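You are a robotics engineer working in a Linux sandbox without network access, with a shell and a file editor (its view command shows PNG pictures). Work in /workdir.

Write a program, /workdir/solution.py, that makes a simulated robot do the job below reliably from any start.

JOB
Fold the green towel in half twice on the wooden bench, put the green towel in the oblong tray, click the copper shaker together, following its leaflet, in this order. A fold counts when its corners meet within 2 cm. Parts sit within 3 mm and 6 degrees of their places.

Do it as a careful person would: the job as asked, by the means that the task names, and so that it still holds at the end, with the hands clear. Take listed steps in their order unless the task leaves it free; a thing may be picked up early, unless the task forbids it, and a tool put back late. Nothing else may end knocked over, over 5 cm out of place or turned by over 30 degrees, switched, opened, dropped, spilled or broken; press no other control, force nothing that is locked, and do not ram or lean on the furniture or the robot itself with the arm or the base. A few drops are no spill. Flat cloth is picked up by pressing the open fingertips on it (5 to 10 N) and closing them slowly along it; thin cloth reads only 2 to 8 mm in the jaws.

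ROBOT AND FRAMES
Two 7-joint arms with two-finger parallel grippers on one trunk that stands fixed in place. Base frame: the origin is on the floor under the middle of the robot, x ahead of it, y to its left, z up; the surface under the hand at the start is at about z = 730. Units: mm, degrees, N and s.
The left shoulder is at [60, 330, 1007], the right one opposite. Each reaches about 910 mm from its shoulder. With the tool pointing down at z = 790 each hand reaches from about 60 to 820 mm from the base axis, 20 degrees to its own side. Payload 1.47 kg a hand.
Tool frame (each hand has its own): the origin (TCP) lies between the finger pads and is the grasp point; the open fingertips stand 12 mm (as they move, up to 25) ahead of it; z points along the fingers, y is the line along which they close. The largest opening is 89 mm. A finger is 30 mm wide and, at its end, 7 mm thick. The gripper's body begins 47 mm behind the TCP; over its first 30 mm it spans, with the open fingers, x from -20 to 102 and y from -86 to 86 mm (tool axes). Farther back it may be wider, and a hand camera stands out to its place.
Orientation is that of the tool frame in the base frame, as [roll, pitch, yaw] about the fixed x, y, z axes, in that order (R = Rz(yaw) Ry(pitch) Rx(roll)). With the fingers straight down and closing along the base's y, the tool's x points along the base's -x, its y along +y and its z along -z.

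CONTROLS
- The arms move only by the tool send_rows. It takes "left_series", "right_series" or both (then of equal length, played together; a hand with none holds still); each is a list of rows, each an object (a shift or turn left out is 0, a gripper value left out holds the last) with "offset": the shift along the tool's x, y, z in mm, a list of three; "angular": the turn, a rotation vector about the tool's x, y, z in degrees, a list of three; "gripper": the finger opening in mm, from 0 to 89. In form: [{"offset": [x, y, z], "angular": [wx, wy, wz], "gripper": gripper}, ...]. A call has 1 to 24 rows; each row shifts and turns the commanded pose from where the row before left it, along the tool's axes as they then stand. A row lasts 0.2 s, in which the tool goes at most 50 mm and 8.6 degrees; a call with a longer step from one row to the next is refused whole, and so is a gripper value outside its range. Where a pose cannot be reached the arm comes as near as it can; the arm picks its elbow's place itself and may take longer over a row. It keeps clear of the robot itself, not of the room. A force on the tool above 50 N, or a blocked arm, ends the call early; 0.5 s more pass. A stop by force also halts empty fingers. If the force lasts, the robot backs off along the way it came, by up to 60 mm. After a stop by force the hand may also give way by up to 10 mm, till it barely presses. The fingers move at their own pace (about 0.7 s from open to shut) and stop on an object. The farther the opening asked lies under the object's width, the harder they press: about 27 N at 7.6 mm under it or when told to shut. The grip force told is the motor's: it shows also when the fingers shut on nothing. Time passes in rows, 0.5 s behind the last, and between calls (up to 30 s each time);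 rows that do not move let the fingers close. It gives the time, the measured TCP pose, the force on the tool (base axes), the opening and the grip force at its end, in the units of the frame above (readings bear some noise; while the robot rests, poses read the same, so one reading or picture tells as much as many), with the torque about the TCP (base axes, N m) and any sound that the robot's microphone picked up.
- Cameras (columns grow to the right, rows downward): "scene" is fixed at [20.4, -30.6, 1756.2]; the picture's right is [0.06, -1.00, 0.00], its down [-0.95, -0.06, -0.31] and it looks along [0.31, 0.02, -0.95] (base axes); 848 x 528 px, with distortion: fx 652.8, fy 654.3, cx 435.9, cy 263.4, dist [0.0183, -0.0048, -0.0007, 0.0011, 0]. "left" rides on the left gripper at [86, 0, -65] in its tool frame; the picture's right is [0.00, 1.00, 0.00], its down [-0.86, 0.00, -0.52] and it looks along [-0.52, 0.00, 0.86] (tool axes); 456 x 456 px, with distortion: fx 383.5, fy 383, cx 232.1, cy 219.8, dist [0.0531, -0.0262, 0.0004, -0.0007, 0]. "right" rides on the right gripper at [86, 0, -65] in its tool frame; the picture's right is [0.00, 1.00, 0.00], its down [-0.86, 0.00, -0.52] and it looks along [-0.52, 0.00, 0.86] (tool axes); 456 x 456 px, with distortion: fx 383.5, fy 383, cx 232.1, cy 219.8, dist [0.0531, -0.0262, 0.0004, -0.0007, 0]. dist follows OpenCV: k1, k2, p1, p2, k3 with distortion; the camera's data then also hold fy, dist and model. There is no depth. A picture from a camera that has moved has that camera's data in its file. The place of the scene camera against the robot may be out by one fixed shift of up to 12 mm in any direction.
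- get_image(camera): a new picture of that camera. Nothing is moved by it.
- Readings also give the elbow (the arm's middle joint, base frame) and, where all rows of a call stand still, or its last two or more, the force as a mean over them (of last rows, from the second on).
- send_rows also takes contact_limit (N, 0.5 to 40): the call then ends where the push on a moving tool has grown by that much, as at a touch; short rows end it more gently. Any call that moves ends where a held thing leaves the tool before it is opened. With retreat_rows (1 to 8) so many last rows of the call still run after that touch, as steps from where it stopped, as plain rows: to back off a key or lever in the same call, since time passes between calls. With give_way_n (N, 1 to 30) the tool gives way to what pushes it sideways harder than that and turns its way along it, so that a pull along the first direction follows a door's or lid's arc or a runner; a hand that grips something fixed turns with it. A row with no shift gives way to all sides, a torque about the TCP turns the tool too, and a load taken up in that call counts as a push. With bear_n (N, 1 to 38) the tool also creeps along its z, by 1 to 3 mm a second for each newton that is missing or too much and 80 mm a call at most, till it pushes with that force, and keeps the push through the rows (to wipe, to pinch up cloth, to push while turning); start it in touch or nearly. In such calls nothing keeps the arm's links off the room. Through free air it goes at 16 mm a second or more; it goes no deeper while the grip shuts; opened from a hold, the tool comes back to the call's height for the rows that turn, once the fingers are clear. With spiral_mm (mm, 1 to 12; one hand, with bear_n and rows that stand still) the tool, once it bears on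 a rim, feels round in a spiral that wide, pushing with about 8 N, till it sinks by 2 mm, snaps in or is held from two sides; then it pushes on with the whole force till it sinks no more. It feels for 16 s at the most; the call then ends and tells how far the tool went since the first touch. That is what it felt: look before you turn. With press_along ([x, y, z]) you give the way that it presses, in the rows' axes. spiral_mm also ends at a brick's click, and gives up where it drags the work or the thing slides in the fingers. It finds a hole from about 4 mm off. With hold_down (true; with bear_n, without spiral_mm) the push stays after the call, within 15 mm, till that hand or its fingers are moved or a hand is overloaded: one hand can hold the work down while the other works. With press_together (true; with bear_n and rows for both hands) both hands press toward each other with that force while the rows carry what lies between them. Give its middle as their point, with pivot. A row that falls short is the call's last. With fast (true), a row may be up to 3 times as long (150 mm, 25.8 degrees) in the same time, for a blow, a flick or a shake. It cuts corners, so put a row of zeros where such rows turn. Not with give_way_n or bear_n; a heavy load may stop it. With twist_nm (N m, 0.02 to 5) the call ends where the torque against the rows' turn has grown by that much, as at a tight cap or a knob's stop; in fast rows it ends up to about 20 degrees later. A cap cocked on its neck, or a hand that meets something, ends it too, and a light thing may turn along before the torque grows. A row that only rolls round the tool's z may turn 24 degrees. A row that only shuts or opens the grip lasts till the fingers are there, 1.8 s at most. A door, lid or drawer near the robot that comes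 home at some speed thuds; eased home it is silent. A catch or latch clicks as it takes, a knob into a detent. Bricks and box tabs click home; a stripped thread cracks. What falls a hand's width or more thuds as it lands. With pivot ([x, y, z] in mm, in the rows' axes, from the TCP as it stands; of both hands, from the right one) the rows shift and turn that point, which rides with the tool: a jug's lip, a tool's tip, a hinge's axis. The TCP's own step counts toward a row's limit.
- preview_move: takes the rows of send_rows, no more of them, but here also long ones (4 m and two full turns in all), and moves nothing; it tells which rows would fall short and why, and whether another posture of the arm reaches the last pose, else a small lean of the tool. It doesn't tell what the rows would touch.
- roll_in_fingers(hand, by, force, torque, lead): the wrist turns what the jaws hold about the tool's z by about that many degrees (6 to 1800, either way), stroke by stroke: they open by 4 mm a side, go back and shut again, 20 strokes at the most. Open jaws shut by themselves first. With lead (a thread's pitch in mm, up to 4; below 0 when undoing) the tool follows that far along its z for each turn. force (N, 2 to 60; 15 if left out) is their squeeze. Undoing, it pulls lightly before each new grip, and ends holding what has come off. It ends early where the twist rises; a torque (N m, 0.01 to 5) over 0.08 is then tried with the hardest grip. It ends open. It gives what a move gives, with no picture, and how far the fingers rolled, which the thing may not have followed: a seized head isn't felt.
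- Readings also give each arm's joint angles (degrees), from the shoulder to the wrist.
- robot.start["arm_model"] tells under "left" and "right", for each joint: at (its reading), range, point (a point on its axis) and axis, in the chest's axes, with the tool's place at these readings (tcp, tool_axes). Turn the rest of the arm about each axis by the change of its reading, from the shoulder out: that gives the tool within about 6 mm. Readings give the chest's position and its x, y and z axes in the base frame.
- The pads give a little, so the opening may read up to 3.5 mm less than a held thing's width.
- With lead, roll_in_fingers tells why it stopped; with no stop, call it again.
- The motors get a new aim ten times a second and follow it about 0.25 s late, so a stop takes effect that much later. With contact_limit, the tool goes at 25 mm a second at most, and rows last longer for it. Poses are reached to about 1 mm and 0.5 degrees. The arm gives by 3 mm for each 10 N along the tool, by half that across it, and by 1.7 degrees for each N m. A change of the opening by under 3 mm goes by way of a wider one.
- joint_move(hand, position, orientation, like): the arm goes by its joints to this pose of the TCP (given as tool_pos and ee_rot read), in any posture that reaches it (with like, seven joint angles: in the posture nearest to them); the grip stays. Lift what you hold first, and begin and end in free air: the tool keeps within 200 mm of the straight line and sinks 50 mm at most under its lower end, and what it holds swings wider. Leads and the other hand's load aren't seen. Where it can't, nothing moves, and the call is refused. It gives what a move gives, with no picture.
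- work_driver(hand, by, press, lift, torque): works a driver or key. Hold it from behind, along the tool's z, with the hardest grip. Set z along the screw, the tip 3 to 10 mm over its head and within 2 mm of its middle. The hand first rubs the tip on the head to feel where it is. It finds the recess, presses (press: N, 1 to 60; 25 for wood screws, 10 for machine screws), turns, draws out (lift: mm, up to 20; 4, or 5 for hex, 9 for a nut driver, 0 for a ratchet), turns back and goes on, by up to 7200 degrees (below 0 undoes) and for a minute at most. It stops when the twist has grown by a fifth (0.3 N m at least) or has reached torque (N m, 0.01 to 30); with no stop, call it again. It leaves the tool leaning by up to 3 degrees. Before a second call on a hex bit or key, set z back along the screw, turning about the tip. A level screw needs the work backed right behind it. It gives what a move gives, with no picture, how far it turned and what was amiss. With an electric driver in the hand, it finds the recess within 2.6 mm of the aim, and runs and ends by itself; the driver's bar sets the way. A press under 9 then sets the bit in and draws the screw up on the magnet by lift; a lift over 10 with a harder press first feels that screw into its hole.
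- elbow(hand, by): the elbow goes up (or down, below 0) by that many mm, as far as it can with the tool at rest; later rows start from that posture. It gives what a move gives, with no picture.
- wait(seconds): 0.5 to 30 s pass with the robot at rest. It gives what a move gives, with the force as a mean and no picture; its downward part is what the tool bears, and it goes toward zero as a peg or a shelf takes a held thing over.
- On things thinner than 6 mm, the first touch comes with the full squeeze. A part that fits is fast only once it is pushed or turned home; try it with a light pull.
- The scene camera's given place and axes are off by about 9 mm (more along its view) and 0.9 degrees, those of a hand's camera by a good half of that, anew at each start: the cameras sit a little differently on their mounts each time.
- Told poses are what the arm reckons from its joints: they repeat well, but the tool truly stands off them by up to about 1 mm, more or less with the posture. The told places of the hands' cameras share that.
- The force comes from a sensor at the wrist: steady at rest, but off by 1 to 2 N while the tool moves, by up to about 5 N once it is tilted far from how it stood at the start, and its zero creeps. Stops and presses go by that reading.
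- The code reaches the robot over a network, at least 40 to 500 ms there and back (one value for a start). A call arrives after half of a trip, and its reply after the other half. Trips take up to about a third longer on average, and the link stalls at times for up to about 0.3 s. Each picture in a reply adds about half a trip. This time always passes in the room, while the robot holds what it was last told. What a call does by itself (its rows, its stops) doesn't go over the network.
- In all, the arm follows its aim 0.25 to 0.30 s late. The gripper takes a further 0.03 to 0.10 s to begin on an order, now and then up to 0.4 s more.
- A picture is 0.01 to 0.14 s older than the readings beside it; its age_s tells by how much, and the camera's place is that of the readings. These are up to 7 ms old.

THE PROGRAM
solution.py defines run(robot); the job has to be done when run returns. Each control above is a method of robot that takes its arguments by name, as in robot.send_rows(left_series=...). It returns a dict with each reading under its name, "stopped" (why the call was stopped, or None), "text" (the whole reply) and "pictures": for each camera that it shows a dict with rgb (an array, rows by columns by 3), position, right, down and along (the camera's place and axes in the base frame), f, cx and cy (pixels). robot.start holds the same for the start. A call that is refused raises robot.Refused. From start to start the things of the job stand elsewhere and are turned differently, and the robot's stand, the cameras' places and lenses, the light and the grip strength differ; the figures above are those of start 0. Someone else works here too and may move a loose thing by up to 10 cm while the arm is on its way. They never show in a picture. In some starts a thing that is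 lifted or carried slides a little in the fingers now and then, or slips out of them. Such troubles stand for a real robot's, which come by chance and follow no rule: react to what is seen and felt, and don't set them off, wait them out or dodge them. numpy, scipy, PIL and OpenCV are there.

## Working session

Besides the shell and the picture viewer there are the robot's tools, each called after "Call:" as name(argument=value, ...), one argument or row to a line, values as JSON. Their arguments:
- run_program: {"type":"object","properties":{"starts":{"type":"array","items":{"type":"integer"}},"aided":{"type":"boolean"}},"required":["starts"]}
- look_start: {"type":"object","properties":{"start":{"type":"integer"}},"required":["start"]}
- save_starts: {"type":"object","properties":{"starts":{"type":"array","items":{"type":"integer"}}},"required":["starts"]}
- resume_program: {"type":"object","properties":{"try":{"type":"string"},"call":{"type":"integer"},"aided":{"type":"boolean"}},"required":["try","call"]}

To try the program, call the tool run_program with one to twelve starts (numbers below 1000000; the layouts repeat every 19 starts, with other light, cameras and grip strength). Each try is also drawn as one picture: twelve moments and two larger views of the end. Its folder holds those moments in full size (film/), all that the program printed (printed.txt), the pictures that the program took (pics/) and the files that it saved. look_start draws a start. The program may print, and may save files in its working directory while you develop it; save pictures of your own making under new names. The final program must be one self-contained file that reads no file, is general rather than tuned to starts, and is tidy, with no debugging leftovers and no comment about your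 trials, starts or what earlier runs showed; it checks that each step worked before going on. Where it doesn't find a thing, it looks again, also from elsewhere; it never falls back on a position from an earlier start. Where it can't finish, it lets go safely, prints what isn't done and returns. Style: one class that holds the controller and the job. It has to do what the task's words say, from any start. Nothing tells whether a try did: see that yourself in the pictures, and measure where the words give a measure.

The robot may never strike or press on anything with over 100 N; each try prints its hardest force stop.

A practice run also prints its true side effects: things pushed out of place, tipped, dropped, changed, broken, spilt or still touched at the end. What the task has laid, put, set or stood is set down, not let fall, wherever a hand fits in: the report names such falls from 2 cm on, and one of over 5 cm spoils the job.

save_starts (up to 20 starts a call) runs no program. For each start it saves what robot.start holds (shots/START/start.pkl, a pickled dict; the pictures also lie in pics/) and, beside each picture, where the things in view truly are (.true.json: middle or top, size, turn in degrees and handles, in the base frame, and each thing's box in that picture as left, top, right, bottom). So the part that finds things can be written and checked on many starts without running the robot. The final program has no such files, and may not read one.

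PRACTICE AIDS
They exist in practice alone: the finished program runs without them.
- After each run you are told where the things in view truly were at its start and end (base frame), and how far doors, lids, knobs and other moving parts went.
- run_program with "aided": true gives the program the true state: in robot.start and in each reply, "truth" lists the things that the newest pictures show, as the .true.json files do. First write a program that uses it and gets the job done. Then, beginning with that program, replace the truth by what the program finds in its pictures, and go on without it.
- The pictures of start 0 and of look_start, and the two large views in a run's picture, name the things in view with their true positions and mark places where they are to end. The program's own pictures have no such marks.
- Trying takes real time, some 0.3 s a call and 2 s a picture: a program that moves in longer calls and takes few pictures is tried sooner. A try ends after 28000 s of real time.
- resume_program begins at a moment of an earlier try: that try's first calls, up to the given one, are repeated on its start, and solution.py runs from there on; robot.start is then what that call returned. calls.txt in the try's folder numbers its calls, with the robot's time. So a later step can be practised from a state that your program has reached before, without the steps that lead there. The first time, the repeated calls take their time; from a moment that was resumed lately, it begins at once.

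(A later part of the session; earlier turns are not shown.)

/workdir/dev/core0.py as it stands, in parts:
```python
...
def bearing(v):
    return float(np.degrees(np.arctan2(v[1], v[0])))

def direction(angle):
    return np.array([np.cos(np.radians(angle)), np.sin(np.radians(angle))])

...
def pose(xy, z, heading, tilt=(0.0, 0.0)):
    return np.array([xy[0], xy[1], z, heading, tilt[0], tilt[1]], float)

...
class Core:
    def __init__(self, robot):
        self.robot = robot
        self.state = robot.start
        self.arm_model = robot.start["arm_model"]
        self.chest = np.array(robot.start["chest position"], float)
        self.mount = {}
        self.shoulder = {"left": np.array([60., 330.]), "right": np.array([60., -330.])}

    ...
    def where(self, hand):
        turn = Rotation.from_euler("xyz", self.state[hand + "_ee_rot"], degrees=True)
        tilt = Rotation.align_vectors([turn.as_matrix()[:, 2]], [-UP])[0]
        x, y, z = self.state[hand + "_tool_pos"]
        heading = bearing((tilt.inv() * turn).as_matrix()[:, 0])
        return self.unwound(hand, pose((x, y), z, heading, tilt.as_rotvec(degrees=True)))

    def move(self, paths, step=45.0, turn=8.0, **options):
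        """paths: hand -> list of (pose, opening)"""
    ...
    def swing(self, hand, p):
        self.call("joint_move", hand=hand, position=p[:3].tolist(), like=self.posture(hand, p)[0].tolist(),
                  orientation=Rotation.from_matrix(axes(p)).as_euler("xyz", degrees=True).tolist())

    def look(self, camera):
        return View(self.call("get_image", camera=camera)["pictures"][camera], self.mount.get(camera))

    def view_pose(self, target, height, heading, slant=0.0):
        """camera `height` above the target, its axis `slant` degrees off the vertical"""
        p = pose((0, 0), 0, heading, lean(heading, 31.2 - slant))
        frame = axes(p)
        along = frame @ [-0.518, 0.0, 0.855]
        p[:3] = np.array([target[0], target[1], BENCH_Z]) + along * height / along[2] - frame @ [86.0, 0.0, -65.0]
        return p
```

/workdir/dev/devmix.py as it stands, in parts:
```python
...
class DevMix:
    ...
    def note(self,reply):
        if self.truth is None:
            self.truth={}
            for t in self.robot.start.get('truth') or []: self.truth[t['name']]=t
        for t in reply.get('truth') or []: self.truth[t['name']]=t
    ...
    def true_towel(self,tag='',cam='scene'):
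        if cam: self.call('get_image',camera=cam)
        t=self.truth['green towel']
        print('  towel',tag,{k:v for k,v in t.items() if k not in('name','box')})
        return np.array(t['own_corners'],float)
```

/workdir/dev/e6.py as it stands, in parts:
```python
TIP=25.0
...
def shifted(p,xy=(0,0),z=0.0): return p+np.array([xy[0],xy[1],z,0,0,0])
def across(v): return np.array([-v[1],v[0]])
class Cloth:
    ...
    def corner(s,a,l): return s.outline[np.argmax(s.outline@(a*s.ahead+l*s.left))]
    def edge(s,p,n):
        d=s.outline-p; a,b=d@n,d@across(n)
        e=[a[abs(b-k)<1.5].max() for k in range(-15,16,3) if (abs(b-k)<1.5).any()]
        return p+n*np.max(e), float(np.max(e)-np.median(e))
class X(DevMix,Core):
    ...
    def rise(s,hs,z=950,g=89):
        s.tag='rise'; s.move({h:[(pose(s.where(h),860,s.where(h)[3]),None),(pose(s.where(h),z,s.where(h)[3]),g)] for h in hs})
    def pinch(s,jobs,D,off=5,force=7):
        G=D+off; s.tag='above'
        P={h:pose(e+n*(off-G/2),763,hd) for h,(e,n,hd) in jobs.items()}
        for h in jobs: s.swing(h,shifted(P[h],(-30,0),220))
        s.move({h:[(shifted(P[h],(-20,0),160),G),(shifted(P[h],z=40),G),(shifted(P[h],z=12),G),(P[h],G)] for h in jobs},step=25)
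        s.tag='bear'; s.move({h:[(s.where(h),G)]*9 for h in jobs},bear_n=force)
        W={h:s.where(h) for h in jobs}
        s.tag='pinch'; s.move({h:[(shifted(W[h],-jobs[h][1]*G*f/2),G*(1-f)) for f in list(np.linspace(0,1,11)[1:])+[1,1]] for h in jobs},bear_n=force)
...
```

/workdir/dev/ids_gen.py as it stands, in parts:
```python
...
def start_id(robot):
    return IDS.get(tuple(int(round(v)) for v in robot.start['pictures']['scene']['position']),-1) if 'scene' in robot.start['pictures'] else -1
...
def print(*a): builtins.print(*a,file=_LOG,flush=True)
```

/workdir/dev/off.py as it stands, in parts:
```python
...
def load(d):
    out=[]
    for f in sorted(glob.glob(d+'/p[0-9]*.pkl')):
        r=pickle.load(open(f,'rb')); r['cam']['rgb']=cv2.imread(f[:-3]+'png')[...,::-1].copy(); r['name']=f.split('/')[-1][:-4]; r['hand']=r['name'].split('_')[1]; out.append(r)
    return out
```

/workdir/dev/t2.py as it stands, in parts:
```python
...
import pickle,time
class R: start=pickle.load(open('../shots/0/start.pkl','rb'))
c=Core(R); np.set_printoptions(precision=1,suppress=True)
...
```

```bash
cd /workdir; cat dev/vis0.py; cat dev/devmix.py; cat dev/e6.py; cat dev/lg.sh dev/last.sh dev/mont.py dev/off.py
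```

```text
CLOTH_Z = BENCH_Z + 1.5

class View:
    """One picture with the camera model that maps it to the base frame."""

    def __init__(self, picture, mount=None):
        self.picture = picture
        self.rgb = np.ascontiguousarray(picture["rgb"])
        self.matrix = np.array([[picture["f"], 0, picture["cx"]],
                                [0, picture.get("fy", picture["f"]), picture["cy"]], [0, 0, 1.0]])
        self.dist = np.array(picture.get("dist", np.zeros(5)), float)
        self.remount(np.zeros(6) if mount is None else mount)

    def remount(self, mount):
        told = Rotation.from_matrix(np.array([self.picture[k] for k in ("right", "down", "along")], float).T)
        self.position = np.array(self.picture["position"], float) + told.apply(mount[:3])
        self.frame = (told * Rotation.from_rotvec(mount[3:], degrees=True)).as_matrix()
        return self

    def project(self, points):
        local = (np.asarray(points, float) - self.position) @ self.frame
        depth = np.maximum(local[..., 2], 1.0)
        x, y = np.clip(local[..., 0] / depth, -1.3, 1.3), np.clip(local[..., 1] / depth, -1.3, 1.3)
        k1, k2, p1, p2, k3 = self.dist
        r2 = x * x + y * y
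        gain = 1 + r2 * (k1 + r2 * (k2 + r2 * k3))
        u = x * gain + 2 * p1 * x * y + p2 * (r2 + 2 * x * x)
        v = y * gain + 2 * p2 * x * y + p1 * (r2 + 2 * y * y)
        return np.stack([u, v], -1) * np.diag(self.matrix)[:2] + self.matrix[:2, 2]

    def on_plane(self, pixels, z):
        flat = cv2.undistortPoints(np.asarray(pixels, float).reshape(-1, 1, 2), self.matrix, self.dist)[:, 0]
        rays = np.c_[flat, np.ones(len(flat))] @ self.frame.T
        return self.position[:2] + rays[:, :2] * ((z - self.position[2]) / rays[:, 2])[:, None]

    def sample(self, points, image=None):
        pixels = self.project(points).astype(np.float32)
        return cv2.remap(self.rgb if image is None else image, pixels, None, cv2.INTER_LINEAR)

    def plan(self, origin, size, z, scale=1.0, image=None):
        """Plan view of the plane at z: column = x, row = y, `scale` mm a pixel."""
        x, y = np.meshgrid(origin[0] + np.arange(0, size[0], scale), origin[1] + np.arange(0, size[1], scale))
        return self.sample(np.dstack([x, y, np.full(x.shape, z)]), image)

def disc(radius):
    return cv2.getStructuringElement(cv2.MORPH_ELLIPSE, (2 * radius + 1, 2 * radius + 1))

def chroma(rgb, blur=1.0):
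    """Log colour ratios: redness (R over G) and yellowness (G over B), and log brightness."""
    log = np.log(cv2.GaussianBlur(rgb.astype(np.float32), (0, 0), blur) + 6.0)
    return log[..., 0] - log[..., 1], log[..., 1] - log[..., 2], log.mean(-1)

def largest_blob(mask):
    outlines = cv2.findContours(mask.astype(np.uint8), cv2.RETR_EXTERNAL, cv2.CHAIN_APPROX_NONE)[0]
    blob = np.zeros(mask.shape, np.uint8)
    if outlines:
        cv2.drawContours(blob, [max(outlines, key=cv2.contourArea)], -1, 1, -1)
    return blob

def towel_mask(plan, scale=1.0):
    red, yellow, light = chroma(plan, 0.8)
    green = cv2.morphologyEx(((red < -0.2) & (yellow > 0.08)).astype(np.uint8), cv2.MORPH_OPEN, disc(1))
    reach = max(2, round(7 / scale))
    body = largest_blob(cv2.morphologyEx(green, cv2.MORPH_CLOSE, disc(reach)))
    if not body.any():
        return body
    near = cv2.dilate(body, disc(reach))
    around = (cv2.dilate(near, disc(2 * reach)) > near) & (yellow > 0.15)
    if not around.any():
        return body
    wood, cloth = np.median(red[around]), np.median(red[(green & body) > 0])
    dyed = (red < (wood + cloth) / 2 + 0.05) & (yellow > 0.05)
    stripe = (red < wood - 0.13) & (yellow > 0.05) & (light > np.median(light[body > 0]))
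    mask = cv2.morphologyEx(((dyed | stripe) & (near > 0)).astype(np.uint8) | body, cv2.MORPH_CLOSE, disc(2))
    return largest_blob(cv2.morphologyEx(mask, cv2.MORPH_OPEN, disc(2)))

def fit_mount(views, middle):
    origin, size, half, search = np.asarray(middle) - 300.0, (600, 600), 16, 20
    mount = np.zeros(6)
    for search in (20, 6):
        plans = [v.remount(mount).plan(origin, size, CLOTH_Z) for v in views]
        insides = [cv2.erode(towel_mask(p), disc(half + 3)) for p in plans]
        greys = [cv2.GaussianBlur(p[..., 0].astype(np.float32), (0, 0), 1.0) for p in plans]
        marks = cv2.goodFeaturesToTrack(greys[0], 80, 0.1, 25, mask=insides[0], blockSize=15)
        pairs = []
        for view, grey, inside in list(zip(views, greys, insides))[1:]:
            found = []
            for u, v in marks[:, 0].astype(int):
                wide = half + search
                if not inside[v, u] or min(u, v) < wide or max(u, v) >= size[0] - wide:
                    continue
                score = cv2.matchTemplate(grey[v - wide:v + wide + 1, u - wide:u + wide + 1],
                                          greys[0][v - half:v + half + 1, u - half:u + half + 1], cv2.TM_CCOEFF_NORMED)
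                _, best, _, (i, j) = cv2.minMaxLoc(score)
                if best > 0.8 and 0 < min(i, j) and max(i, j) < 2 * search:
                    found.append([u, v, u + i - search + peak(score[j, i - 1:i + 2]), v + j - search + peak(score[j - 1:j + 2, i])])
            if len(found) >= 6:
                a, b = (np.c_[origin + f, np.full(len(f), CLOTH_Z)] for f in np.hsplit(np.array(found), 2))
                pairs.append((view, views[0].project(a), view.project(b)))
        def misfit(m):
            views[0].remount(m)
            gaps = [(views[0].on_plane(a, CLOTH_Z) - view.remount(m).on_plane(b, CLOTH_Z)).ravel() for view, a, b in pairs]
            return np.concatenate(gaps + [m / [5, 5, 5, 0.5, 0.5, 0.5]])
        fit = least_squares(misfit, mount, loss="soft_l1")
        mount = fit.x
    for view in views:
        view.remount(mount)
    return mount, float(np.sqrt(np.mean(fit.fun ** 2))), [len(p[1]) for p in pairs]

def peak(three):
    a, b, c = three
    return float(0.5 * (a - c) / min(a - 2 * b + c, -1e-9))

def outline_of(mask, origin, scale=1.0):
    outlines = cv2.findContours(mask, cv2.RETR_EXTERNAL, cv2.CHAIN_APPROX_NONE)[0]
    return max(outlines, key=cv2.contourArea)[:, 0] * scale + origin
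import time, pickle
class DevMix:
    truth=None; t0=time.time(); npic=0; tag=''; quiet=False; ncall=0
    def note(self,reply):
        if self.truth is None:
            self.truth={}
            for t in self.robot.start.get('truth') or []: self.truth[t['name']]=t
        for t in reply.get('truth') or []: self.truth[t['name']]=t
    def call(self,control,**a):
        try: reply=super().call(control,**a)
        except self.robot.Refused as e:
            print('REFUSED',control,str(e)[:300]); raise
        self.note(reply); self.ncall+=1
        if control=='get_image':
            cam=a['camera']; p=dict(reply['pictures'][cam]); self.npic+=1
            name=f'p{self.npic:03d}_{cam}'
            cv2.imwrite(name+'.png',p.pop('rgb')[...,::-1])
            pickle.dump(dict(cam=p,state={k:v for k,v in self.state.items() if k not in('pictures','truth','arm_model')},truth=dict(self.truth),tag=self.tag),open(name+'.pkl','wb'))
            print(f'#{self.ncall} PIC',name,self.tag)
        elif control!='preview_move':
            hs=[h for h in HANDS if h+'_series' in a or a.get('hand')==h]
            L=reply; I=lambda v:[int(round(x)) for x in v]
            print(f"#{self.ncall} [{self.tag}] {'' if control=='send_rows' else control} t={L['time_s']}",' | '.join(f"{h[0]} {np.round(self.where(h)[:3],1).tolist()} {I(self.where(h)[3:])} F{L[h+'_force']} w{L[h+'_grip_width']} g{L[h+'_grasp_force']} J{I(L[h+'_joint angles'])}" for h in hs))
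            ex=[l for l in L['text'].split('\n') if not l.startswith(("left_","right_","chest","time_s","left joints","right joints"))]
            if ex: print('    !!',' / '.join(ex)[:500])
        return reply
    def true_towel(self,tag='',cam='scene'):
        if cam: self.call('get_image',camera=cam)
        t=self.truth['green towel']
        print('  towel',tag,{k:v for k,v in t.items() if k not in('name','box')})
        return np.array(t['own_corners'],float)
TIP=25.0
PARK={'left':pose((300,470),1050,0),'right':pose((300,-470),1050,0)}
def shifted(p,xy=(0,0),z=0.0): return p+np.array([xy[0],xy[1],z,0,0,0])
def across(v): return np.array([-v[1],v[0]])
class Cloth:
    def __init__(s,view,middle,z=CLOTH_Z):
        s.origin=np.asarray(middle,float)-320
        s.plan=view.plan(s.origin,(640,640),z); s.mask=towel_mask(s.plan); s.outline=outline_of(s.mask,s.origin)
        c,_,a=cv2.minAreaRect(s.outline.astype(np.float32)); s.middle=np.array(c)
        s.ahead=direction((a+45)%90-45); s.left=across(s.ahead)
        s.left=unit(s.corner(1,1)+s.corner(-1,1)-s.corner(1,-1)-s.corner(-1,-1)); s.ahead=-across(s.left)
    def corner(s,a,l): return s.outline[np.argmax(s.outline@(a*s.ahead+l*s.left))]
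    def edge(s,p,n):
        d=s.outline-p; a,b=d@n,d@across(n)
        e=[a[abs(b-k)<1.5].max() for k in range(-15,16,3) if (abs(b-k)<1.5).any()]
        return p+n*np.max(e), float(np.max(e)-np.median(e))
class X(DevMix,Core):
    def calib(s,h,T):
        out=s.azimuth(h,T); s.tag='cal'; V=[]
        for dh,H,sl in ((-110,360,20),(110,360,20)):
            s.swing(h,s.view_pose(T,H,out+dh,sl)); V.append(s.look(h))
        s.swing(h,s.view_pose(T-[60,0],490,0,5)); V.insert(0,s.look(h))
        s.mount[h],rms,n=fit_mount(V,T); print('mount',h,s.mount[h].round(2),rms,n)
        return V[0]
    def survey(s,h,T,H=490,z=CLOTH_Z):
        s.tag='survey'
        s.swing(h,s.view_pose(T-[30,0],H,0,3)); return Cloth(s.look(h),T,z)
    def rise(s,hs,z=950,g=89):
        s.tag='rise'; s.move({h:[(pose(s.where(h),860,s.where(h)[3]),None),(pose(s.where(h),z,s.where(h)[3]),g)] for h in hs})
    def pinch(s,jobs,D,off=5,force=7):
        G=D+off; s.tag='above'
        P={h:pose(e+n*(off-G/2),763,hd) for h,(e,n,hd) in jobs.items()}
        for h in jobs: s.swing(h,shifted(P[h],(-30,0),220))
        s.move({h:[(shifted(P[h],(-20,0),160),G),(shifted(P[h],z=40),G),(shifted(P[h],z=12),G),(P[h],G)] for h in jobs},step=25)
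        s.tag='bear'; s.move({h:[(s.where(h),G)]*9 for h in jobs},bear_n=force)
        W={h:s.where(h) for h in jobs}
        s.tag='pinch'; s.move({h:[(shifted(W[h],-jobs[h][1]*G*f/2),G*(1-f)) for f in list(np.linspace(0,1,11)[1:])+[1,1]] for h in jobs},bear_n=force)
    def arcs(s,ends,H,zend,lean_=0):
        out={}
        for h,b in ends.items():
            a=s.where(h); out[h]=[]
            for f in np.linspace(0,1,15)[1:]:
                th=np.pi*f; xy=(a[:2]+b)/2+(a[:2]-b)/2*np.cos(th)
                p=pose(xy,733+H*abs(np.sin(th))**1.3+zend*f,a[3],lean(bearing(a[:2]-b),lean_*np.clip(2*f-1,0,1)))
                p[:3]-=TIP*axes(p)[:,2]; out[h].append((p,0))
        return out
    def release(s,hs,n,zw):
        W={h:s.where(h) for h in hs}; s.tag='open'
        s.move({h:[(shifted(W[h],n*15),32)] for h in hs},step=5)
        s.true_towel('opened',hs[-1])
        s.tag='wipe'
        s.move({h:[(pose(W[h][:2]+n*25,BENCH_Z+TIP+zw,W[h][3]),32),(pose(W[h][:2]+n*55,BENCH_Z+TIP+zw,W[h][3]),32),(pose(W[h][:2]+n*55,BENCH_Z+TIP+zw+30,W[h][3]),32)] for h in hs},step=8)
def run(robot):
    s=X(robot); s.note({}); k=start_id(robot)
    V=dict(D1=36,in1=30,zw1=7,r1=42,D2=40,in2=55,r2=42,zw2=12,D3=42)
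    V.update({14:{},1:dict(in1=60,in2=40),2:dict(in1=45,in2=70,D2=36),5:dict(zw1=5,in2=25,D3=55),9:dict(in1=80,in2=55,D2=50),4:dict(in1=20,D2=33,D3=33)}[k]); print(k,V)
    T=np.array(s.truth['green towel']['centre'][:2])
    s.tag='park'
    s.move({h:[(pose(s.where(h),1060,s.where(h)[3]),89)] for h in HANDS})
    s.swing('right',PARK['right']); s.calib('left',T); s.swing('left',PARK['left']); c=Cloth(s.calib('right',T),T)
    s.swing('right',shifted(pose(c.corner(1,-1),1000,90),(-80,0)))
    side={'left':1,'right':-1}
    E={h:c.edge(c.corner(1,l)-l*c.left*V['in1'],c.ahead)[0] for h,l in side.items()}
    s.pinch({h:(E[h],c.ahead,bearing(-l*c.left)) for h,l in side.items()},V['D1'])
    s.true_towel('pinched')
    ends={h:c.corner(-1,l)-l*c.left*V['in1']+c.ahead*V['r1'] for h,l in side.items()}
    s.tag='arc'; s.move(s.arcs(ends,98,9),step=22)
    s.true_towel('over','right')
    s.release(HANDS,-c.ahead,V['zw1'])
    s.rise(HANDS); T=T-c.ahead*75
    far={h:max(np.linalg.norm(T+l*c.left*215-s.shoulder[h]) for l in(1,-1)) for h in HANDS}
    h=min(far,key=far.get); o=[x for x in HANDS if x!=h][0]; print(far)
    s.swing(o,PARK[o]); c=s.survey(h,T,z=734); s.true_towel('FOLD1')
    n=-c.left
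    e,sl=c.edge(c.corner(-1,-1)+c.ahead*V['in2'],n)
    s.pinch({h:(e,n,bearing(c.ahead))},V['D2'])
    s.true_towel('pinched2',h)
    A=s.arcs({h:c.corner(-1,1)+c.ahead*V['in2']+n*V['r2']},158,13)
    s.tag='arc'
    for a,b in ((0,7),(7,11),(11,14)):
        s.move({h:A[h][a:b]},step=22); s.true_towel('arc2',h); s.look('scene')
    s.release([h],-n,V['zw2'])
    s.rise([h]); T=T+c.left*105
    if h!='left': s.swing(h,PARK[h])
    h='left'
    c=s.survey(h,T,330,738); s.true_towel('FOLD2')
    s.swing(h,s.view_pose(T+[0,200],450,60,10)); s.look(h)
    tr=s.truth['tray']; M=np.array(tr['top'][:2]); u=direction(tr['yaw']+90)
    n=-c.left
    e,sl=c.edge(c.middle,n)
    s.pinch({h:(e,n,bearing(c.ahead))},V['D3'])
    s.true_towel('pinched3',h)
    w=s.where(h); s.tag='lift'
    s.move({h:[(shifted(w,-n*15,60),0),(shifted(w,-n*60,140),0),(shifted(w,-n*110,240),0)]},step=22)
    s.true_towel('lifted')
    # the free end trails to the far side
    hd=bearing(u)-90
    s.tag='carry'; s.move({h:[(pose(M+u*75,w[2]+240,hd),0)]},step=22,turn=6)
    s.true_towel('carried')
    s.tag='lay'; z0=734+TIP
    s.move({h:[(pose(M+u*75,z0+190,hd),0),(pose(M+u*50,z0+155,hd),0),(pose(M+u*10,z0+110,hd),0)]},step=15)
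    s.true_towel('half')
    s.move({h:[(pose(M-u*40,z0+55,hd),0),(pose(M-u*62,z0+8,hd),0)]},step=15)
    w=s.where(h)
    s.move({h:[(shifted(w,-u*15),40),(shifted(w,-u*18,40),40)]},step=6)
    s.rise([h]); s.swing(h,s.view_pose(M,330,-60,5)); s.true_towel('TRAY',h); s.look('scene')
#!/bin/bash
# lg.sh exclude-regex
N=$(/workdir/dev/last.sh)
for d in /workdir/runs/${N}_*; do echo "#### $(basename $d)"; cat $d/log.txt $d/printed.txt 2>/dev/null | sed -E "s/'centre.*'top_z'/top/; s/'own_corners'/oc/; s/\[-?1[0-9.]+, -?[0-9.]+, -?[0-9.]+\] F/F/g; s/\.0\b//g; s/ stop=None//; s/, /,/g" | grep -v -E "${1:-zzzz}" | cut -c1-${2:-220}; done
#!/bin/bash
ls /workdir/runs | sed 's/_.*//' | sort | tail -1
import sys,glob,cv2,numpy as np,os
# usage: mont.py out cols width [crop x0,y0,x1,y1|-] files...
out,cols,w,crop=sys.argv[1],int(sys.argv[2]),int(sys.argv[3]),sys.argv[4]
ims=[]
for f in sys.argv[5:]:
    im=cv2.imread(f)
    if crop!='-' and 'scene' in f:
        x0,y0,x1,y1=map(int,crop.split(',')); im=im[y0:y1,x0:x1]
    im=cv2.resize(im,(w,int(im.shape[0]*w/im.shape[1])),interpolation=cv2.INTER_AREA if w<im.shape[1] else cv2.INTER_CUBIC)
    cv2.putText(im,os.path.basename(f)[:-4],(4,14),0,.45,(0,255,255),1); ims.append(im)
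h=max(i.shape[0] for i in ims)
ims=[cv2.copyMakeBorder(i,0,h-i.shape[0],0,0,0) for i in ims]
while len(ims)%cols: ims.append(np.zeros_like(ims[0]))
cv2.imwrite(out,np.vstack([np.hstack(ims[k:k+cols]) for k in range(0,len(ims),cols)]))
import glob,pickle,cv2,numpy as np,sys
def load(d):
    out=[]
    for f in sorted(glob.glob(d+'/p[0-9]*.pkl')):
        r=pickle.load(open(f,'rb')); r['cam']['rgb']=cv2.imread(f[:-3]+'png')[...,::-1].copy(); r['name']=f.split('/')[-1][:-4]; r['hand']=r['name'].split('_')[1]; out.append(r)
    return out
```

```bash
cd /workdir; ls runs/008_start1; grep -E "PIC|towel (FOLD|TRAY|lift|carr|half)" runs/008_start1/log.txt | cut -c1-260 | sed -E "s/'centre.*'top_z'/top/"
```

```text
calls.txt
film
film.png
log.txt
p001_left.pkl
p001_left.png
p002_left.pkl
p002_left.png
p003_left.pkl
p003_left.png
p004_right.pkl
p004_right.png
p005_right.pkl
p005_right.png
p006_right.pkl
p006_right.png
p007_scene.pkl
p007_scene.png
p008_right.pkl
p008_right.png
p009_right.pkl
p009_right.png
p010_left.pkl
p010_left.png
p011_scene.pkl
p011_scene.png
p012_left.pkl
p012_left.png
p013_left.pkl
p013_left.png
p014_scene.pkl
p014_scene.png
p015_left.pkl
p015_left.png
p016_scene.pkl
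p016_scene.png
p017_left.pkl
p017_left.png
p018_scene.pkl
p018_scene.png
p019_left.pkl
p019_left.png
p020_left.pkl
p020_left.png
p021_scene.pkl
p021_scene.png
p022_left.pkl
p022_left.png
p023_left.pkl
p023_left.png
p024_scene.pkl
p024_scene.png
p025_scene.pkl
p025_scene.png
p026_scene.pkl
p026_scene.png
p027_left.pkl
p027_left.png
p028_scene.pkl
p028_scene.png
pics
printed.txt
solution.py
#4 PIC p001_left cal
#6 PIC p002_left cal
#8 PIC p003_left cal
#11 PIC p004_right cal
#13 PIC p005_right cal
#15 PIC p006_right cal
#22 PIC p007_scene pinch
#24 PIC p008_right arc
#26 PIC p009_right open
#31 PIC p010_left survey
#32 PIC p011_scene survey
  towel FOLD1 {top: 747.0, 'own_corners': [[375.0, 243.0, 739.0], [383.0, 245.0, 731.0], [398.0, -171.0, 731.0], [395
#37 PIC p012_left pinch
#39 PIC p013_left arc
#40 PIC p014_scene arc
#42 PIC p015_left arc
#43 PIC p016_scene arc
#45 PIC p017_left arc
#46 PIC p018_scene arc
#48 PIC p019_left open
#52 PIC p020_left survey
#53 PIC p021_scene survey
  towel FOLD2 {top: 750.0, 'own_corners': [[376.0, 245.0, 732.0], [384.0, 246.0, 731.0], [372.0, 243.0, 746.0], [372.0, 
#55 PIC p022_left survey
#60 PIC p023_left pinch
#62 PIC p024_scene lift
  towel lifted {top: 991.0, 'own_corners': [[505.0, 255.0, 731.0], [424.0, 164.0, 762.0], [369.0, 190.0, 806.0], [446.
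#64 PIC p025_scene carry
  towel carried {top: 993.0, 'own_corners': [[592.0, 232.0, 731.0], [594.0, 385.0, 760.0], [628.0, 424.0, 795.0], [650
#66 PIC p026_scene lay
  towel half {top: 864.0, 'own_corners': [[599.0, 214.0, 752.0], [607.0, 386.0, 735.0], [604.0, 422.0, 745.0], [645.0,
#71 PIC p027_left rise
  towel TRAY {top: 799.0, 'own_corners': [[587.0, 214.0, 731.0], [607.0, 386.0, 735.0], [605.0, 425.0, 744.0], [643.0,
#72 PIC p028_scene rise
```

```bash
cd /workdir; python3 dev/mont.py my/a.png 6 300 - $(for s in 14 1 2 5 9 4; do echo runs/008_start$s/p020_left.png; done) $(for s in 14 1 2 5 9 4; do echo runs/008_start$s/p023_left.png; done) $(for s in 14 1 2 5 9 4; do echo runs/008_start$s/p027_left.png; done); for s in 14 1 2 5 9 4; do grep -E "towel (FOLD2|TRAY|lift)|\[pinch\]" runs/008_start$s/log.txt | sed -E "s/'centre.*'top_z'/top/; s/\.0\b//g; s/J\[.*//" | tail -4| cut -c1-200; done
```

```text
  towel FOLD2 {top: 765, 'own_corners': [[295, 303, 739], [301, 305, 731], [301, 304, 744], [326, 322, 736]], 'lies_open': 0.27}
#59 [pinch]  t=112.6 l [374, 143.5, 757.7] [0, 0, -1] F[0.1, -2.1, 7.1] w4.3 g6.1 
  towel lifted {top: 994, 'own_corners': [[329, 249, 780], [343, 232, 766], [315, 270, 804], [346, 242, 777]], 'lies_open': 0.07}
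  towel TRAY {top: 769, 'own_corners': [[576, 486, 746], [548, 461, 735], [601, 480, 755], [588, 468, 743]], 'lies_open': 0.26}
  towel FOLD2 {top: 750, 'own_corners': [[376, 245, 732], [384, 246, 731], [372, 243, 746], [372, 252, 743]], 'lies_open': 0.28}
#59 [pinch]  t=110.3 l [459.1, 86.1, 758.2] [3, -1, 0] F[-0.5, -1.7, 6.6] w9.1 g27.4 
  towel lifted {top: 991, 'own_corners': [[505, 255, 731], [424, 164, 762], [369, 190, 806], [446, 223, 731]], 'lies_open': 0.1}
  towel TRAY {top: 799, 'own_corners': [[587, 214, 731], [607, 386, 735], [605, 425, 744], [643, 346, 735]], 'lies_open': 0.25}
  towel FOLD2 {top: 770, 'own_corners': [[347, 242, 733], [355, 244, 731], [413, 64, 744], [363, 271, 731]], 'lies_open': 0.29}
#59 [pinch]  t=111 l [414.9, 64, 758.6] [-1, -1, 0] F[-0.3, -1.8, 6.4] w5.2 g3.3 
  towel lifted {top: 982, 'own_corners': [[479, 222, 737], [389, 138, 751], [355, 204, 807], [445, 228, 731]], 'lies_open': 0.11}
  towel TRAY {top: 798, 'own_corners': [[494, 216, 744], [543, 387, 735], [567, 445, 749], [601, 287, 735]], 'lies_open': 0.28}
  towel FOLD2 {top: 760, 'own_corners': [[356, 243, 734], [372, 247, 731], [359, 237, 751], [365, 245, 750]], 'lies_open': 0.26}
#59 [pinch]  t=121.5 l [434.1, 93.2, 758.5] [-1, 0, 0] F[0.3, -2.6, 6.6] w6.1 g6.8 
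  towel lifted {top: 997, 'own_corners': [[369, 209, 780], [376, 175, 775], [379, 231, 811], [373, 220, 796]], 'lies_open': 0.07}
  towel TRAY {top: 764, 'own_corners': [[588, 450, 739], [565, 435, 735], [603, 441, 747], [604, 436, 738]], 'lies_open': 0.24}
  towel FOLD2 {top: 765, 'own_corners': [[376, 294, 731], [389, 299, 731], [372, 290, 749], [365, 317, 731]], 'lies_open': 0.28}
#59 [pinch]  t=101.1 l [455.7, 141, 758.9] [7, -1, 0] F[0.3, -1.4, 7] w3.6 g22.5 
  towel lifted {top: 1001, 'own_corners': [[366, 245, 797], [373, 218, 792], [361, 259, 800], [366, 252, 780]], 'lies_open': 0.07}
  towel TRAY {top: 771, 'own_corners': [[615, 506, 735], [621, 493, 735], [642, 494, 741], [644, 491, 735]], 'lies_open': 0.24}
  towel FOLD2 {top: 758, 'own_corners': [[321, 242, 743], [317, 242, 731], [326, 243, 758], [346, 252, 736]], 'lies_open': 0.27}
#59 [pinch]  t=110.1 l [375.8, 68.7, 758.4] [-6, 0, 0] F[0.2, -1.5, 7.5] w7.5 g18.6 
  towel lifted {top: 990, 'own_corners': [[315, 195, 787], [316, 160, 780], [320, 204, 798], [343, 177, 781]], 'lies_open': 0.06}
  towel TRAY {top: 767, 'own_corners': [[516, 441, 760], [492, 439, 735], [537, 424, 743], [508, 411, 735]], 'lies_open': 0.26}
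```

View /workdir/my/a.png

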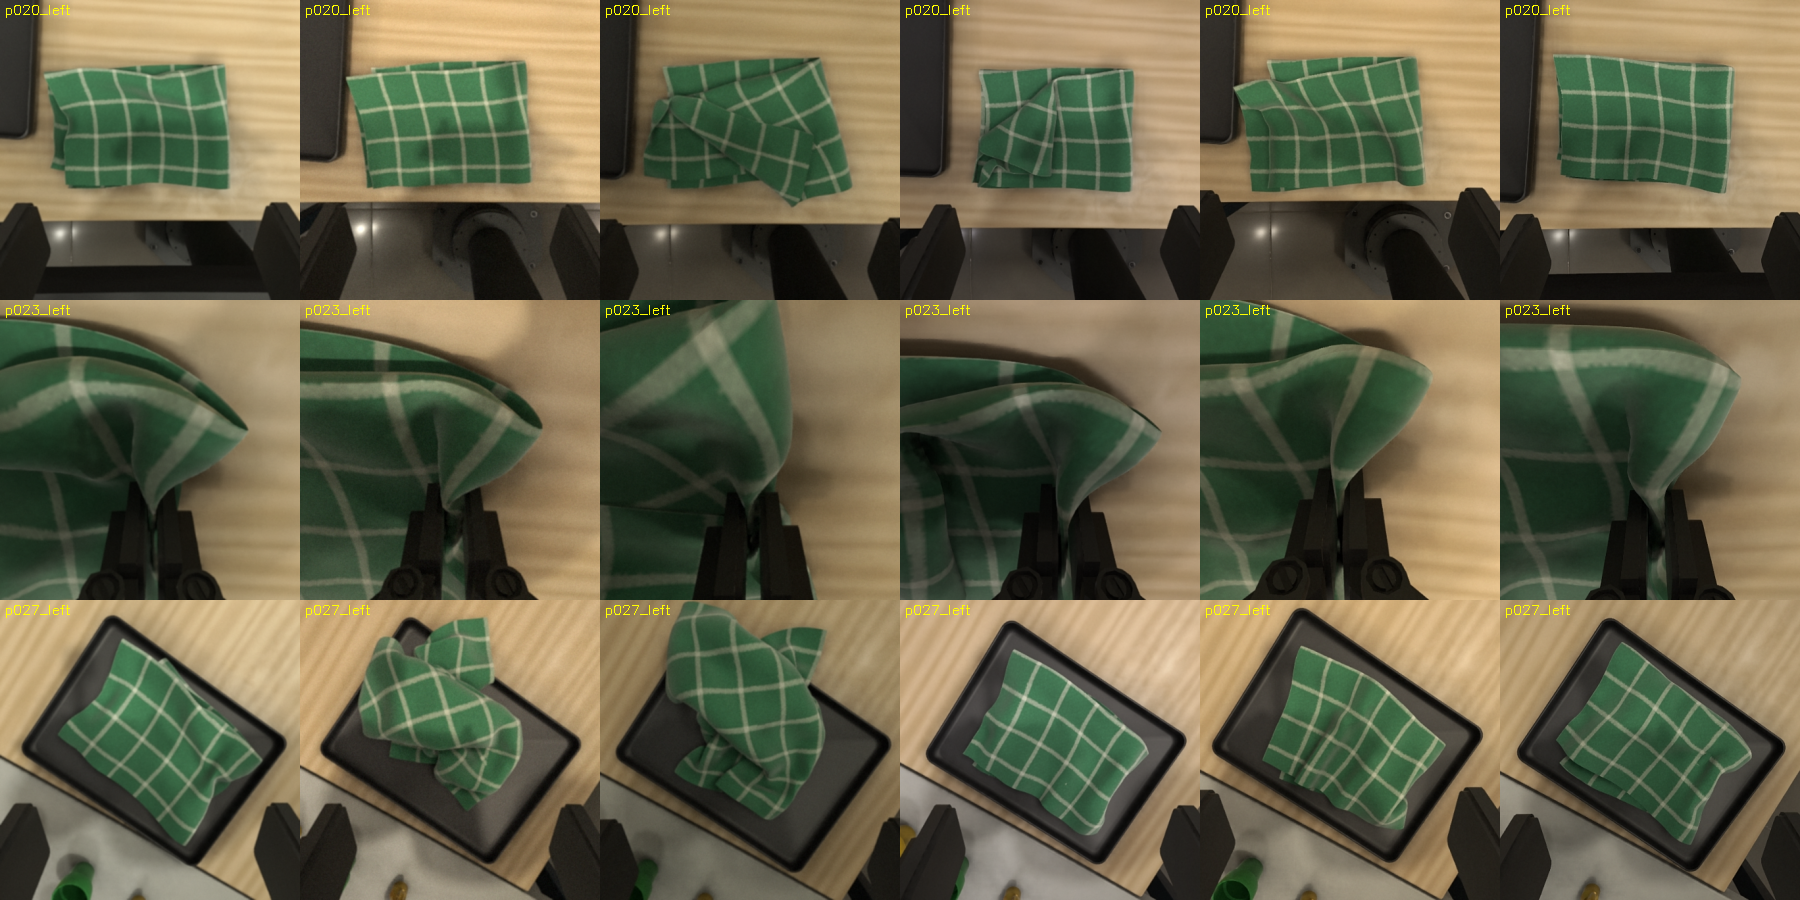

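```bash
cd /workdir; python3 - <<'E'
import pickle
s=pickle.load(open('shots/0/start.pkl','rb'))
print(s['arm_model'])
open('dev/armgen.py','w').write('ARM='+repr(s['arm_model'])+'\n')
for k in (0,1,2,3,20,21):
    s=pickle.load(open(f'shots/{k}/start.pkl','rb')); print(s['chest position'],s['chest axes'], s['arm_model']['left']['point'][0])
E
tail -12 dev/ids_gen.py | cut -c1-200; sed -n 50,56p runs/008_start1/calls.txt | cut -c1-200;  grep -n "FOLD" -B1 runs/008_*/log.txt | grep PIC
```

```text
{'left': {'at': [11.64, 6.07, 16.38, 105.06, -1.84, 69.08, -151.36], 'range': [[-175.0, 175.0], [-116.0, 118.0], [-175.0, 175.0], [-3.0, 181.0], [-175.0, 175.0], [-95.0, 178.0], [-175.0, 175.0]], 'point': [[60.0, 330.0, 0.0], [60.0, 330.0, 0.0], [90.3, 323.8, 291.4], [136.4, 299.1, 286.0], [442.8, 135.0, 236.4], [442.8, 135.0, 236.4], [509.6, 98.6, 139.5]], 'axis': [[0.0, 0.0, -1.0], [0.2018, 0.9794, 0.0], [-0.1035, 0.0213, -0.9944], [0.4683, 0.883, -0.0298], [-0.8205, 0.4472, 0.3562], [0.4786, 0.878, 0.0003], [-0.0008, 0.0002, 1.0]], 'slides': [False, False, False, False, False, False, False], 'tcp': [509.7, 98.5, -10.3], 'tool_axes': [[-1.0, -0.0007, -0.0008], [-0.0007, 1.0, -0.0002], [0.0008, -0.0002, -1.0]]}, 'right': {'at': [89.68, -57.92, -67.19, 114.03, -51.4, 94.8, -147.83], 'range': [[-175.0, 175.0], [-116.0, 118.0], [-175.0, 175.0], [-3.0, 181.0], [-175.0, 175.0], [-95.0, 178.0], [-175.0, 175.0]], 'point': [[60.0, -330.0, 0.0], [60.0, -330.0, 0.0], [58.6, -578.3, 155.6], [107.1, -567.7, 172.8], [425.2, -440.4, 249.5], [425.2, -440.4, 249.5], [489.5, -399.8, 152.5]], 'axis': [[0.0, 0.0, 1.0], [-1.0, 0.0056, 0.0], [-0.0048, -0.8473, 0.5311], [-0.3849, 0.4917, 0.7811], [0.8449, 0.5284, 0.0838], [-0.5305, 0.8477, 0.0037], [-0.0019, 0.0032, -1.0]], 'slides': [False, False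, False, False, False, False, False], 'tcp': [489.2, -399.3, 2.7], 'tool_axes': [[-1.0, 0.0023, 0.0019], [0.0023, 1.0, 0.0032], [-0.0019, 0.0032, -1.0]]}}
[-0.0, -0.0, 1007.1] [[1.0, 0.0004, 0.0], [-0.0004, 1.0, 0.0], [0.0, 0.0, 1.0]] [60.0, 330.0, 0.0]
[-0.1, 0.1, 1006.9] [[1.0, 0.0004, 0.0], [-0.0004, 1.0, 0.0], [0.0, 0.0, 1.0]] [60.0, 330.0, 0.0]
[-0.1, 0.0, 1007.0] [[1.0, 0.0004, 0.0], [-0.0004, 1.0, 0.0], [0.0, 0.0, 1.0]] [60.0, 330.0, 0.0]
[0.0, -0.0, 1007.2] [[1.0, 0.0004, 0.0], [-0.0004, 1.0, 0.0], [0.0, 0.0, 1.0]] [60.0, 330.0, 0.0]
[-0.0, 0.1, 1007.0] [[1.0, 0.0004, 0.0], [-0.0004, 1.0, 0.0], [0.0, 0.0, 1.0]] [60.0, 330.0, 0.0]
[0.1, -0.1, 1007.0] [[1.0, 0.0004, 0.0], [-0.0004, 1.0, 0.0], [0.0, 0.0, 1.0]] [60.0, 330.0, 0.0]
IDS = {(316, 80, 1794): 3, (155, 156, 1791): 23, (125, -32, 1781): 33, (220, -137, 1774): 8, (185, -74, 1766): 5, (162, 56, 1791): 17, (261, 83, 1812): 35, (124, 267, 2124): 26, (269, -76, 1793): 27, 
def start_id(robot):
    return IDS.get(tuple(int(round(v)) for v in robot.start['pictures']['scene']['position']),-1) if 'scene' in robot.start['pictures'] else -1
import builtins
_LOG=open('log.txt','w')
def print(*a): builtins.print(*a,file=_LOG,flush=True)

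50 95.8 s send_rows
51 97.5 s joint_move
52 97.7 s get_image
53 98.0 s get_image
54 99.8 s joint_move
55 100.0 s get_image
56 101.7 s joint_move
runs/008_start1/log.txt-39-#32 PIC p011_scene survey
runs/008_start1/log.txt-66-#53 PIC p021_scene survey
runs/008_start14/log.txt-39-#32 PIC p011_scene survey
runs/008_start14/log.txt-66-#53 PIC p021_scene survey
runs/008_start2/log.txt-39-#32 PIC p011_scene survey
runs/008_start2/log.txt-66-#53 PIC p021_scene survey
runs/008_start4/log.txt-39-#32 PIC p011_scene survey
runs/008_start4/log.txt-66-#53 PIC p021_scene survey
runs/008_start5/log.txt-39-#32 PIC p011_scene survey
runs/008_start5/log.txt-66-#53 PIC p021_scene survey
runs/008_start9/log.txt-39-#32 PIC p011_scene survey
runs/008_start9/log.txt-66-#53 PIC p021_scene survey
```

```bash
cd /workdir; python3 - <<'E'
import glob,re
M={}
for d in glob.glob('runs/008_*'):
    k=int(d.split('start')[1]); M[k]={}
    for l in open(d+'/log.txt'):
        m=re.match(r'mount (\w+) \[(.*?)\]',l)
        if m: M[k][m[1]]=[float(x) for x in m[2].split()]
open('dev/armgen.py','a').write('MOUNTS='+repr(M)+'\n'); print(M)
E
sed -i 's/robot.start\["arm_model"\]/robot.start.get("arm_model") or ARM/' dev/core0.py
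sed -n '1,/^def run/p' dev/e6.py | head -n -1 > dev/x6.py
cat > dev/e7.py <<'E'
def run(robot):
    s=X(robot); s.note({}); k=start_id(robot); s.mount={h:np.array(m) for h,m in MOUNTS[k].items()}
    V=dict(D=48,inset=55,flip=False)
    V.update(VAR.get(k,{})); print(k,V)
    h='left'; T=np.array(s.truth['green towel']['centre'][:2])
    c=Cloth(s.look(h),T,736); s.true_towel('FOLD2',None)
    tr=s.truth['tray']; M=np.array(tr['top'][:2]); u=direction(tr['yaw']+90); print(tr)
    n=c.left
    e,sl=c.edge(c.corner(-1,1)+c.ahead*V['inset'],n)
    s.pinch({h:(e,n,bearing(c.ahead))},V['D'])
    s.true_towel('pinched3',h)
    w=s.where(h); s.tag='lift'
    s.move({h:[(shifted(w,-n*15,60),0),(shifted(w,-n*60,140),0),(shifted(w,-n*110,240),0)]},step=22)
    s.true_towel('lifted')
    hd=bearing(u)+(-90 if V['flip'] else 90)
    M=M-across(u)*(75-V['inset'])*(-1 if V['flip'] else 1)
    s.tag='carry'; s.move({h:[(pose(M+u*75,w[2]+240,hd),0)]},step=22,turn=6)
    s.true_towel('carried')
    s.tag='lay'; z0=734+TIP
    s.move({h:[(pose(M+u*75,z0+190,hd),0),(pose(M+u*50,z0+155,hd),0),(pose(M+u*10,z0+110,hd),0)]},step=15)
    s.true_towel('half')
    s.move({h:[(pose(M-u*40,z0+55,hd),0),(pose(M-u*60,z0+6,hd),0)]},step=15)
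    s.true_towel('down',h)
    w=s.where(h)
    s.move({h:[(shifted(w,-u*20),44)]},step=5)
    s.true_towel('open',h)
    s.move({h:[(shifted(w,-u*20,40),44)]},step=8)
    s.rise([h]); s.swing(h,s.view_pose(M,300,hd*.6,5)); s.true_towel('TRAY',h); s.look('scene'); print(s.truth['tray'])
E
cd dev; (cat core0.py vis0.py ids_gen.py armgen.py devmix.py x6.py; echo "VAR={}"; cat e7.py) > ../solution.py
```

```text
{5: {'left': [-4.9, -1.76, -2.76, -0.16, 0.28, 0.21], 'right': [-0.05, 4.07, -1.26, -0.39, -0.47, -0.85]}, 1: {'left': [-1.31, -2.44, -3.22, -0.55, 0.4, -0.05], 'right': [-0.47, -1.58, -0.39, 0.11, -0.86, -0.03]}, 2: {'left': [0.45, -1.82, 14.12, 0.03, -0.06, 0.36], 'right': [3.6, 1.14, 8.95, 0.41, 0.22, -0.04]}, 14: {'left': [0.22, -0.73, 3.69, -0.38, 0.0, 0.24], 'right': [-1.68, 0.46, 4.14, 0.09, -0.46, -0.11]}, 4: {'left': [-1.54, -1.43, 3.04, 0.31, 0.39, 0.48], 'right': [2.89, -1.72, -4.83, -0.26, 0.0, 0.3]}, 9: {'left': [5.07, 9.49, 7.75, 0.13, 0.03, -0.03], 'right': [-3.74, 2.54, 4.96, -0.01, -0.13, -0.01]}}
```

Call:
resume_program(
  try="008_start1",
  call=53,
  aided=true,
)

```text
start 1: the program ran to its end; ended at 131 s after 21 calls; force stops 0; side effects: none; picture: runs/009_start1/film.png
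truly, at the start (base frame, mm): green towel middle [537.0, 39.0, 731.0], its own corners [[690.0, 255.0, 731.0], [390.0, 253.0, 731.0], [390.0, -170.0, 731.0], [690.0, -166.0, 732.0]], 100% lying open; wooden bench top [649.0, -251.0, 730.0], turned 90.0 degrees; tray top [541.0, 354.0, 734.0], turned -89.0 degrees; shaker boot middle [499.0, -354.0, 739.0], turned -81.0 degrees; shaker tin middle [654.0, -279.0, 774.0], turned 81.0 degrees; strainer middle [495.0, -266.0, 737.0], turned -4.0 degrees; shaker dome middle [405.0, -267.0, 751.0], turned -80.0 degrees; shaker cap middle [381.0, -362.0, 739.0], turned -176.0 degrees; blue box inner wall middle [528.0, -451.0, 731.0], turned to 0.0 degrees (shut 90.0, open 0.0); blue box wall top middle [528.0, -478.0, 731.0], turned to -0.0 degrees (shut 90.0, open 0.0); blue box front wall middle [528.0, -505.0, 731.0], turned to -0.0 degrees (shut 90.0, open 0.0); blue box right front ear middle [413.0, -504.0, 731.0], turned to -0.0 degrees (shut 90.0, open 0.0); brandy middle [712.0, -429.0, 739.0], turned -90.0 degrees; blue box left front ear middle [644.0, -504.0, 731.0], turned to -0.0 degrees (shut 90.0, open 0.0); oblong tray middle [541.0, 354.0, 740.0], turned -89.0 degrees; curacao middle [712.0, -534.0, 739.0], turned -90.0 degrees
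truly, at the end (base frame, mm): green towel middle [561.0, 342.0, 748.0], its own corners [[444.0, 329.0, 735.0], [619.0, 236.0, 760.0], [454.0, 321.0, 749.0], [442.0, 329.0, 744.0]], 25% lying open; tray top [544.0, 375.0, 734.0], turned -95.0 degrees; shaker boot middle [499.0, -354.0, 739.0], turned -81.0 degrees; shaker tin middle [654.0, -279.0, 774.0], turned 81.0 degrees; strainer middle [495.0, -266.0, 737.0], turned -4.0 degrees; shaker dome middle [405.0, -267.0, 751.0], turned -80.0 degrees; shaker cap middle [381.0, -362.0, 739.0], turned -176.0 degrees; oblong tray middle [544.0, 375.0, 740.0], turned -95.0 degrees; ring handle middle [505.0, 580.0, 760.0], turned 90.0 degrees; green shot cup middle [590.0, 580.0, 758.0], turned 90.0 degrees; yellow shot cup middle [670.0, 580.0, 758.0], turned 90.0 degrees; blue box right side middle [413.0, -616.0, 731.0], turned to 0.0 degrees (shut 90.0, open 0.0); blue shot cup middle [590.0, 655.0, 758.0], turned 90.0 degrees; cover ring middle [505.0, 655.0, 736.0], turned 90.0 degrees; red shot cup middle [670.0, 655.0, 758.0], turned 90.0 degrees; blue box inner wall middle [528.0, -451.0, 731.0], turned to 0.0 degrees (shut 90.0, open 0.0)
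truly, parts that move: blue box inner wall turns from 90 (shut) to 0 (open) degrees: 0 at the start, 0 to 0 on the way, 0 at the end; blue box wall top turns from 90 (shut) to 0 (open) degrees: -0 at the start, -0 to -0 on the way, -0 at the end; blue box front wall turns from 90 (shut) to 0 (open) degrees: -0 at the start, -0 to -0 on the way, -0 at the end; blue box right front ear turns from 90 (shut) to 0 (open) degrees: -0 at the start, -0 to -0 on the way, -0 at the end; blue box left front ear turns from 90 (shut) to 0 (open) degrees: -0 at the start, -0 to -0 on the way, -0 at the end; blue box right side turns from 90 (shut) to 0 (open) degrees: 0 at the start, 0 to 0 on the way, 0 at the end
```

Call:
resume_program(
  try="008_start4",
  call=53,
  aided=true,
)

```text
start 4: the program ran to its end; ended at 132 s after 21 calls; force stops 0; side effects: none; picture: runs/010_start4/film.png
truly, at the start (base frame, mm): green towel middle [455.0, 29.0, 731.0], its own corners [[613.0, 244.0, 731.0], [312.0, 247.0, 731.0], [304.0, -176.0, 731.0], [604.0, -179.0, 732.0]], 100% lying open; wooden bench top [549.0, -251.0, 730.0], turned 90.0 degrees; shaker boot middle [462.0, -243.0, 739.0], turned 174.0 degrees; shaker tin middle [525.0, -385.0, 774.0], turned 73.0 degrees; strainer middle [342.0, -294.0, 737.0], turned 156.0 degrees; shaker dome middle [570.0, -266.0, 751.0], turned 119.0 degrees; shaker cap middle [361.0, -215.0, 739.0], turned -96.0 degrees; shaker leaflet middle [737.0, -161.0, 863.0], turned -89.0 degrees; blue box inner wall middle [428.0, -451.0, 731.0], turned to 0.0 degrees (shut 90.0, open 0.0); blue box wall top middle [428.0, -478.0, 731.0], turned to -0.0 degrees (shut 90.0, open 0.0); blue box front wall middle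 [428.0, -505.0, 731.0], turned to -0.0 degrees (shut 90.0, open 0.0); blue box left front ear middle [544.0, -504.0, 731.0], turned to -0.0 degrees (shut 90.0, open 0.0); brandy middle [612.0, -430.0, 739.0], turned -90.0 degrees; curacao middle [612.0, -535.0, 739.0], turned -90.0 degrees; blue box right front ear middle [313.0, -504.0, 731.0], turned to -0.0 degrees (shut 90.0, open 0.0); blue box middle [428.0, -616.0, 731.0], turned -180.0 degrees
truly, at the end (base frame, mm): green towel middle [433.0, 334.0, 747.0], its own corners [[325.0, 238.0, 732.0], [326.0, 236.0, 736.0], [344.0, 325.0, 752.0], [343.0, 340.0, 740.0]], 29% lying open; wooden bench top [549.0, -251.0, 730.0], turned 90.0 degrees; tray top [430.0, 376.0, 734.0], turned -95.0 degrees; shaker boot middle [462.0, -243.0, 739.0], turned 174.0 degrees; shaker tin middle [525.0, -385.0, 774.0], turned 73.0 degrees; strainer middle [342.0, -294.0, 737.0], turned 156.0 degrees; shaker dome middle [570.0, -266.0, 751.0], turned 119.0 degrees; shaker cap middle [361.0, -216.0, 739.0], turned -96.0 degrees; oblong tray middle [430.0, 376.0, 740.0], turned -95.0 degrees; ring handle middle [405.0, 580.0, 760.0], turned 90.0 degrees; green shot cup middle [490.0, 580.0, 758.0], turned 90.0 degrees; blue box right front ear middle [313.0, -504.0, 731.0], turned to -0.0 degrees (shut 90.0, open 0.0); yellow shot cup middle [570.0, 580.0, 758.0], turned 90.0 degrees; blue box wall top middle [428.0, -478.0, 731.0], turned to -0.0 degrees (shut 90.0, open 0.0); blue box inner wall middle [428.0, -451.0, 731.0], turned to 0.0 degrees (shut 90.0, open 0.0); blue box front wall middle [428.0, -505.0, 731.0], turned to -0.0 degrees (shut 90.0, open 0.0)
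truly, parts that move: blue box inner wall turns from 90 (shut) to 0 (open) degrees: 0 at the start, 0 to 0 on the way, 0 at the end; blue box wall top turns from 90 (shut) to 0 (open) degrees: -0 at the start, -0 to -0 on the way, -0 at the end; blue box front wall turns from 90 (shut) to 0 (open) degrees: -0 at the start, -0 to -0 on the way, -0 at the end; blue box left front ear turns from 90 (shut) to 0 (open) degrees: -0 at the start, -0 to -0 on the way, -0 at the end; blue box right front ear turns from 90 (shut) to 0 (open) degrees: -0 at the start, -0 to -0 on the way, -0 at the end; blue box left side turns from 90 (shut) to 0 (open) degrees: 0 at the start, 0 to 0 on the way, 0 at the end; blue box right side turns from 90 (shut) to 0 (open) degrees: 0 at the start, 0 to 0 on the way, 0 at the end; blue box back wall turns from 90 (shut) to 0 (open) degrees: -0 at the start, -0 to -0 on the way, -0 at the end
```

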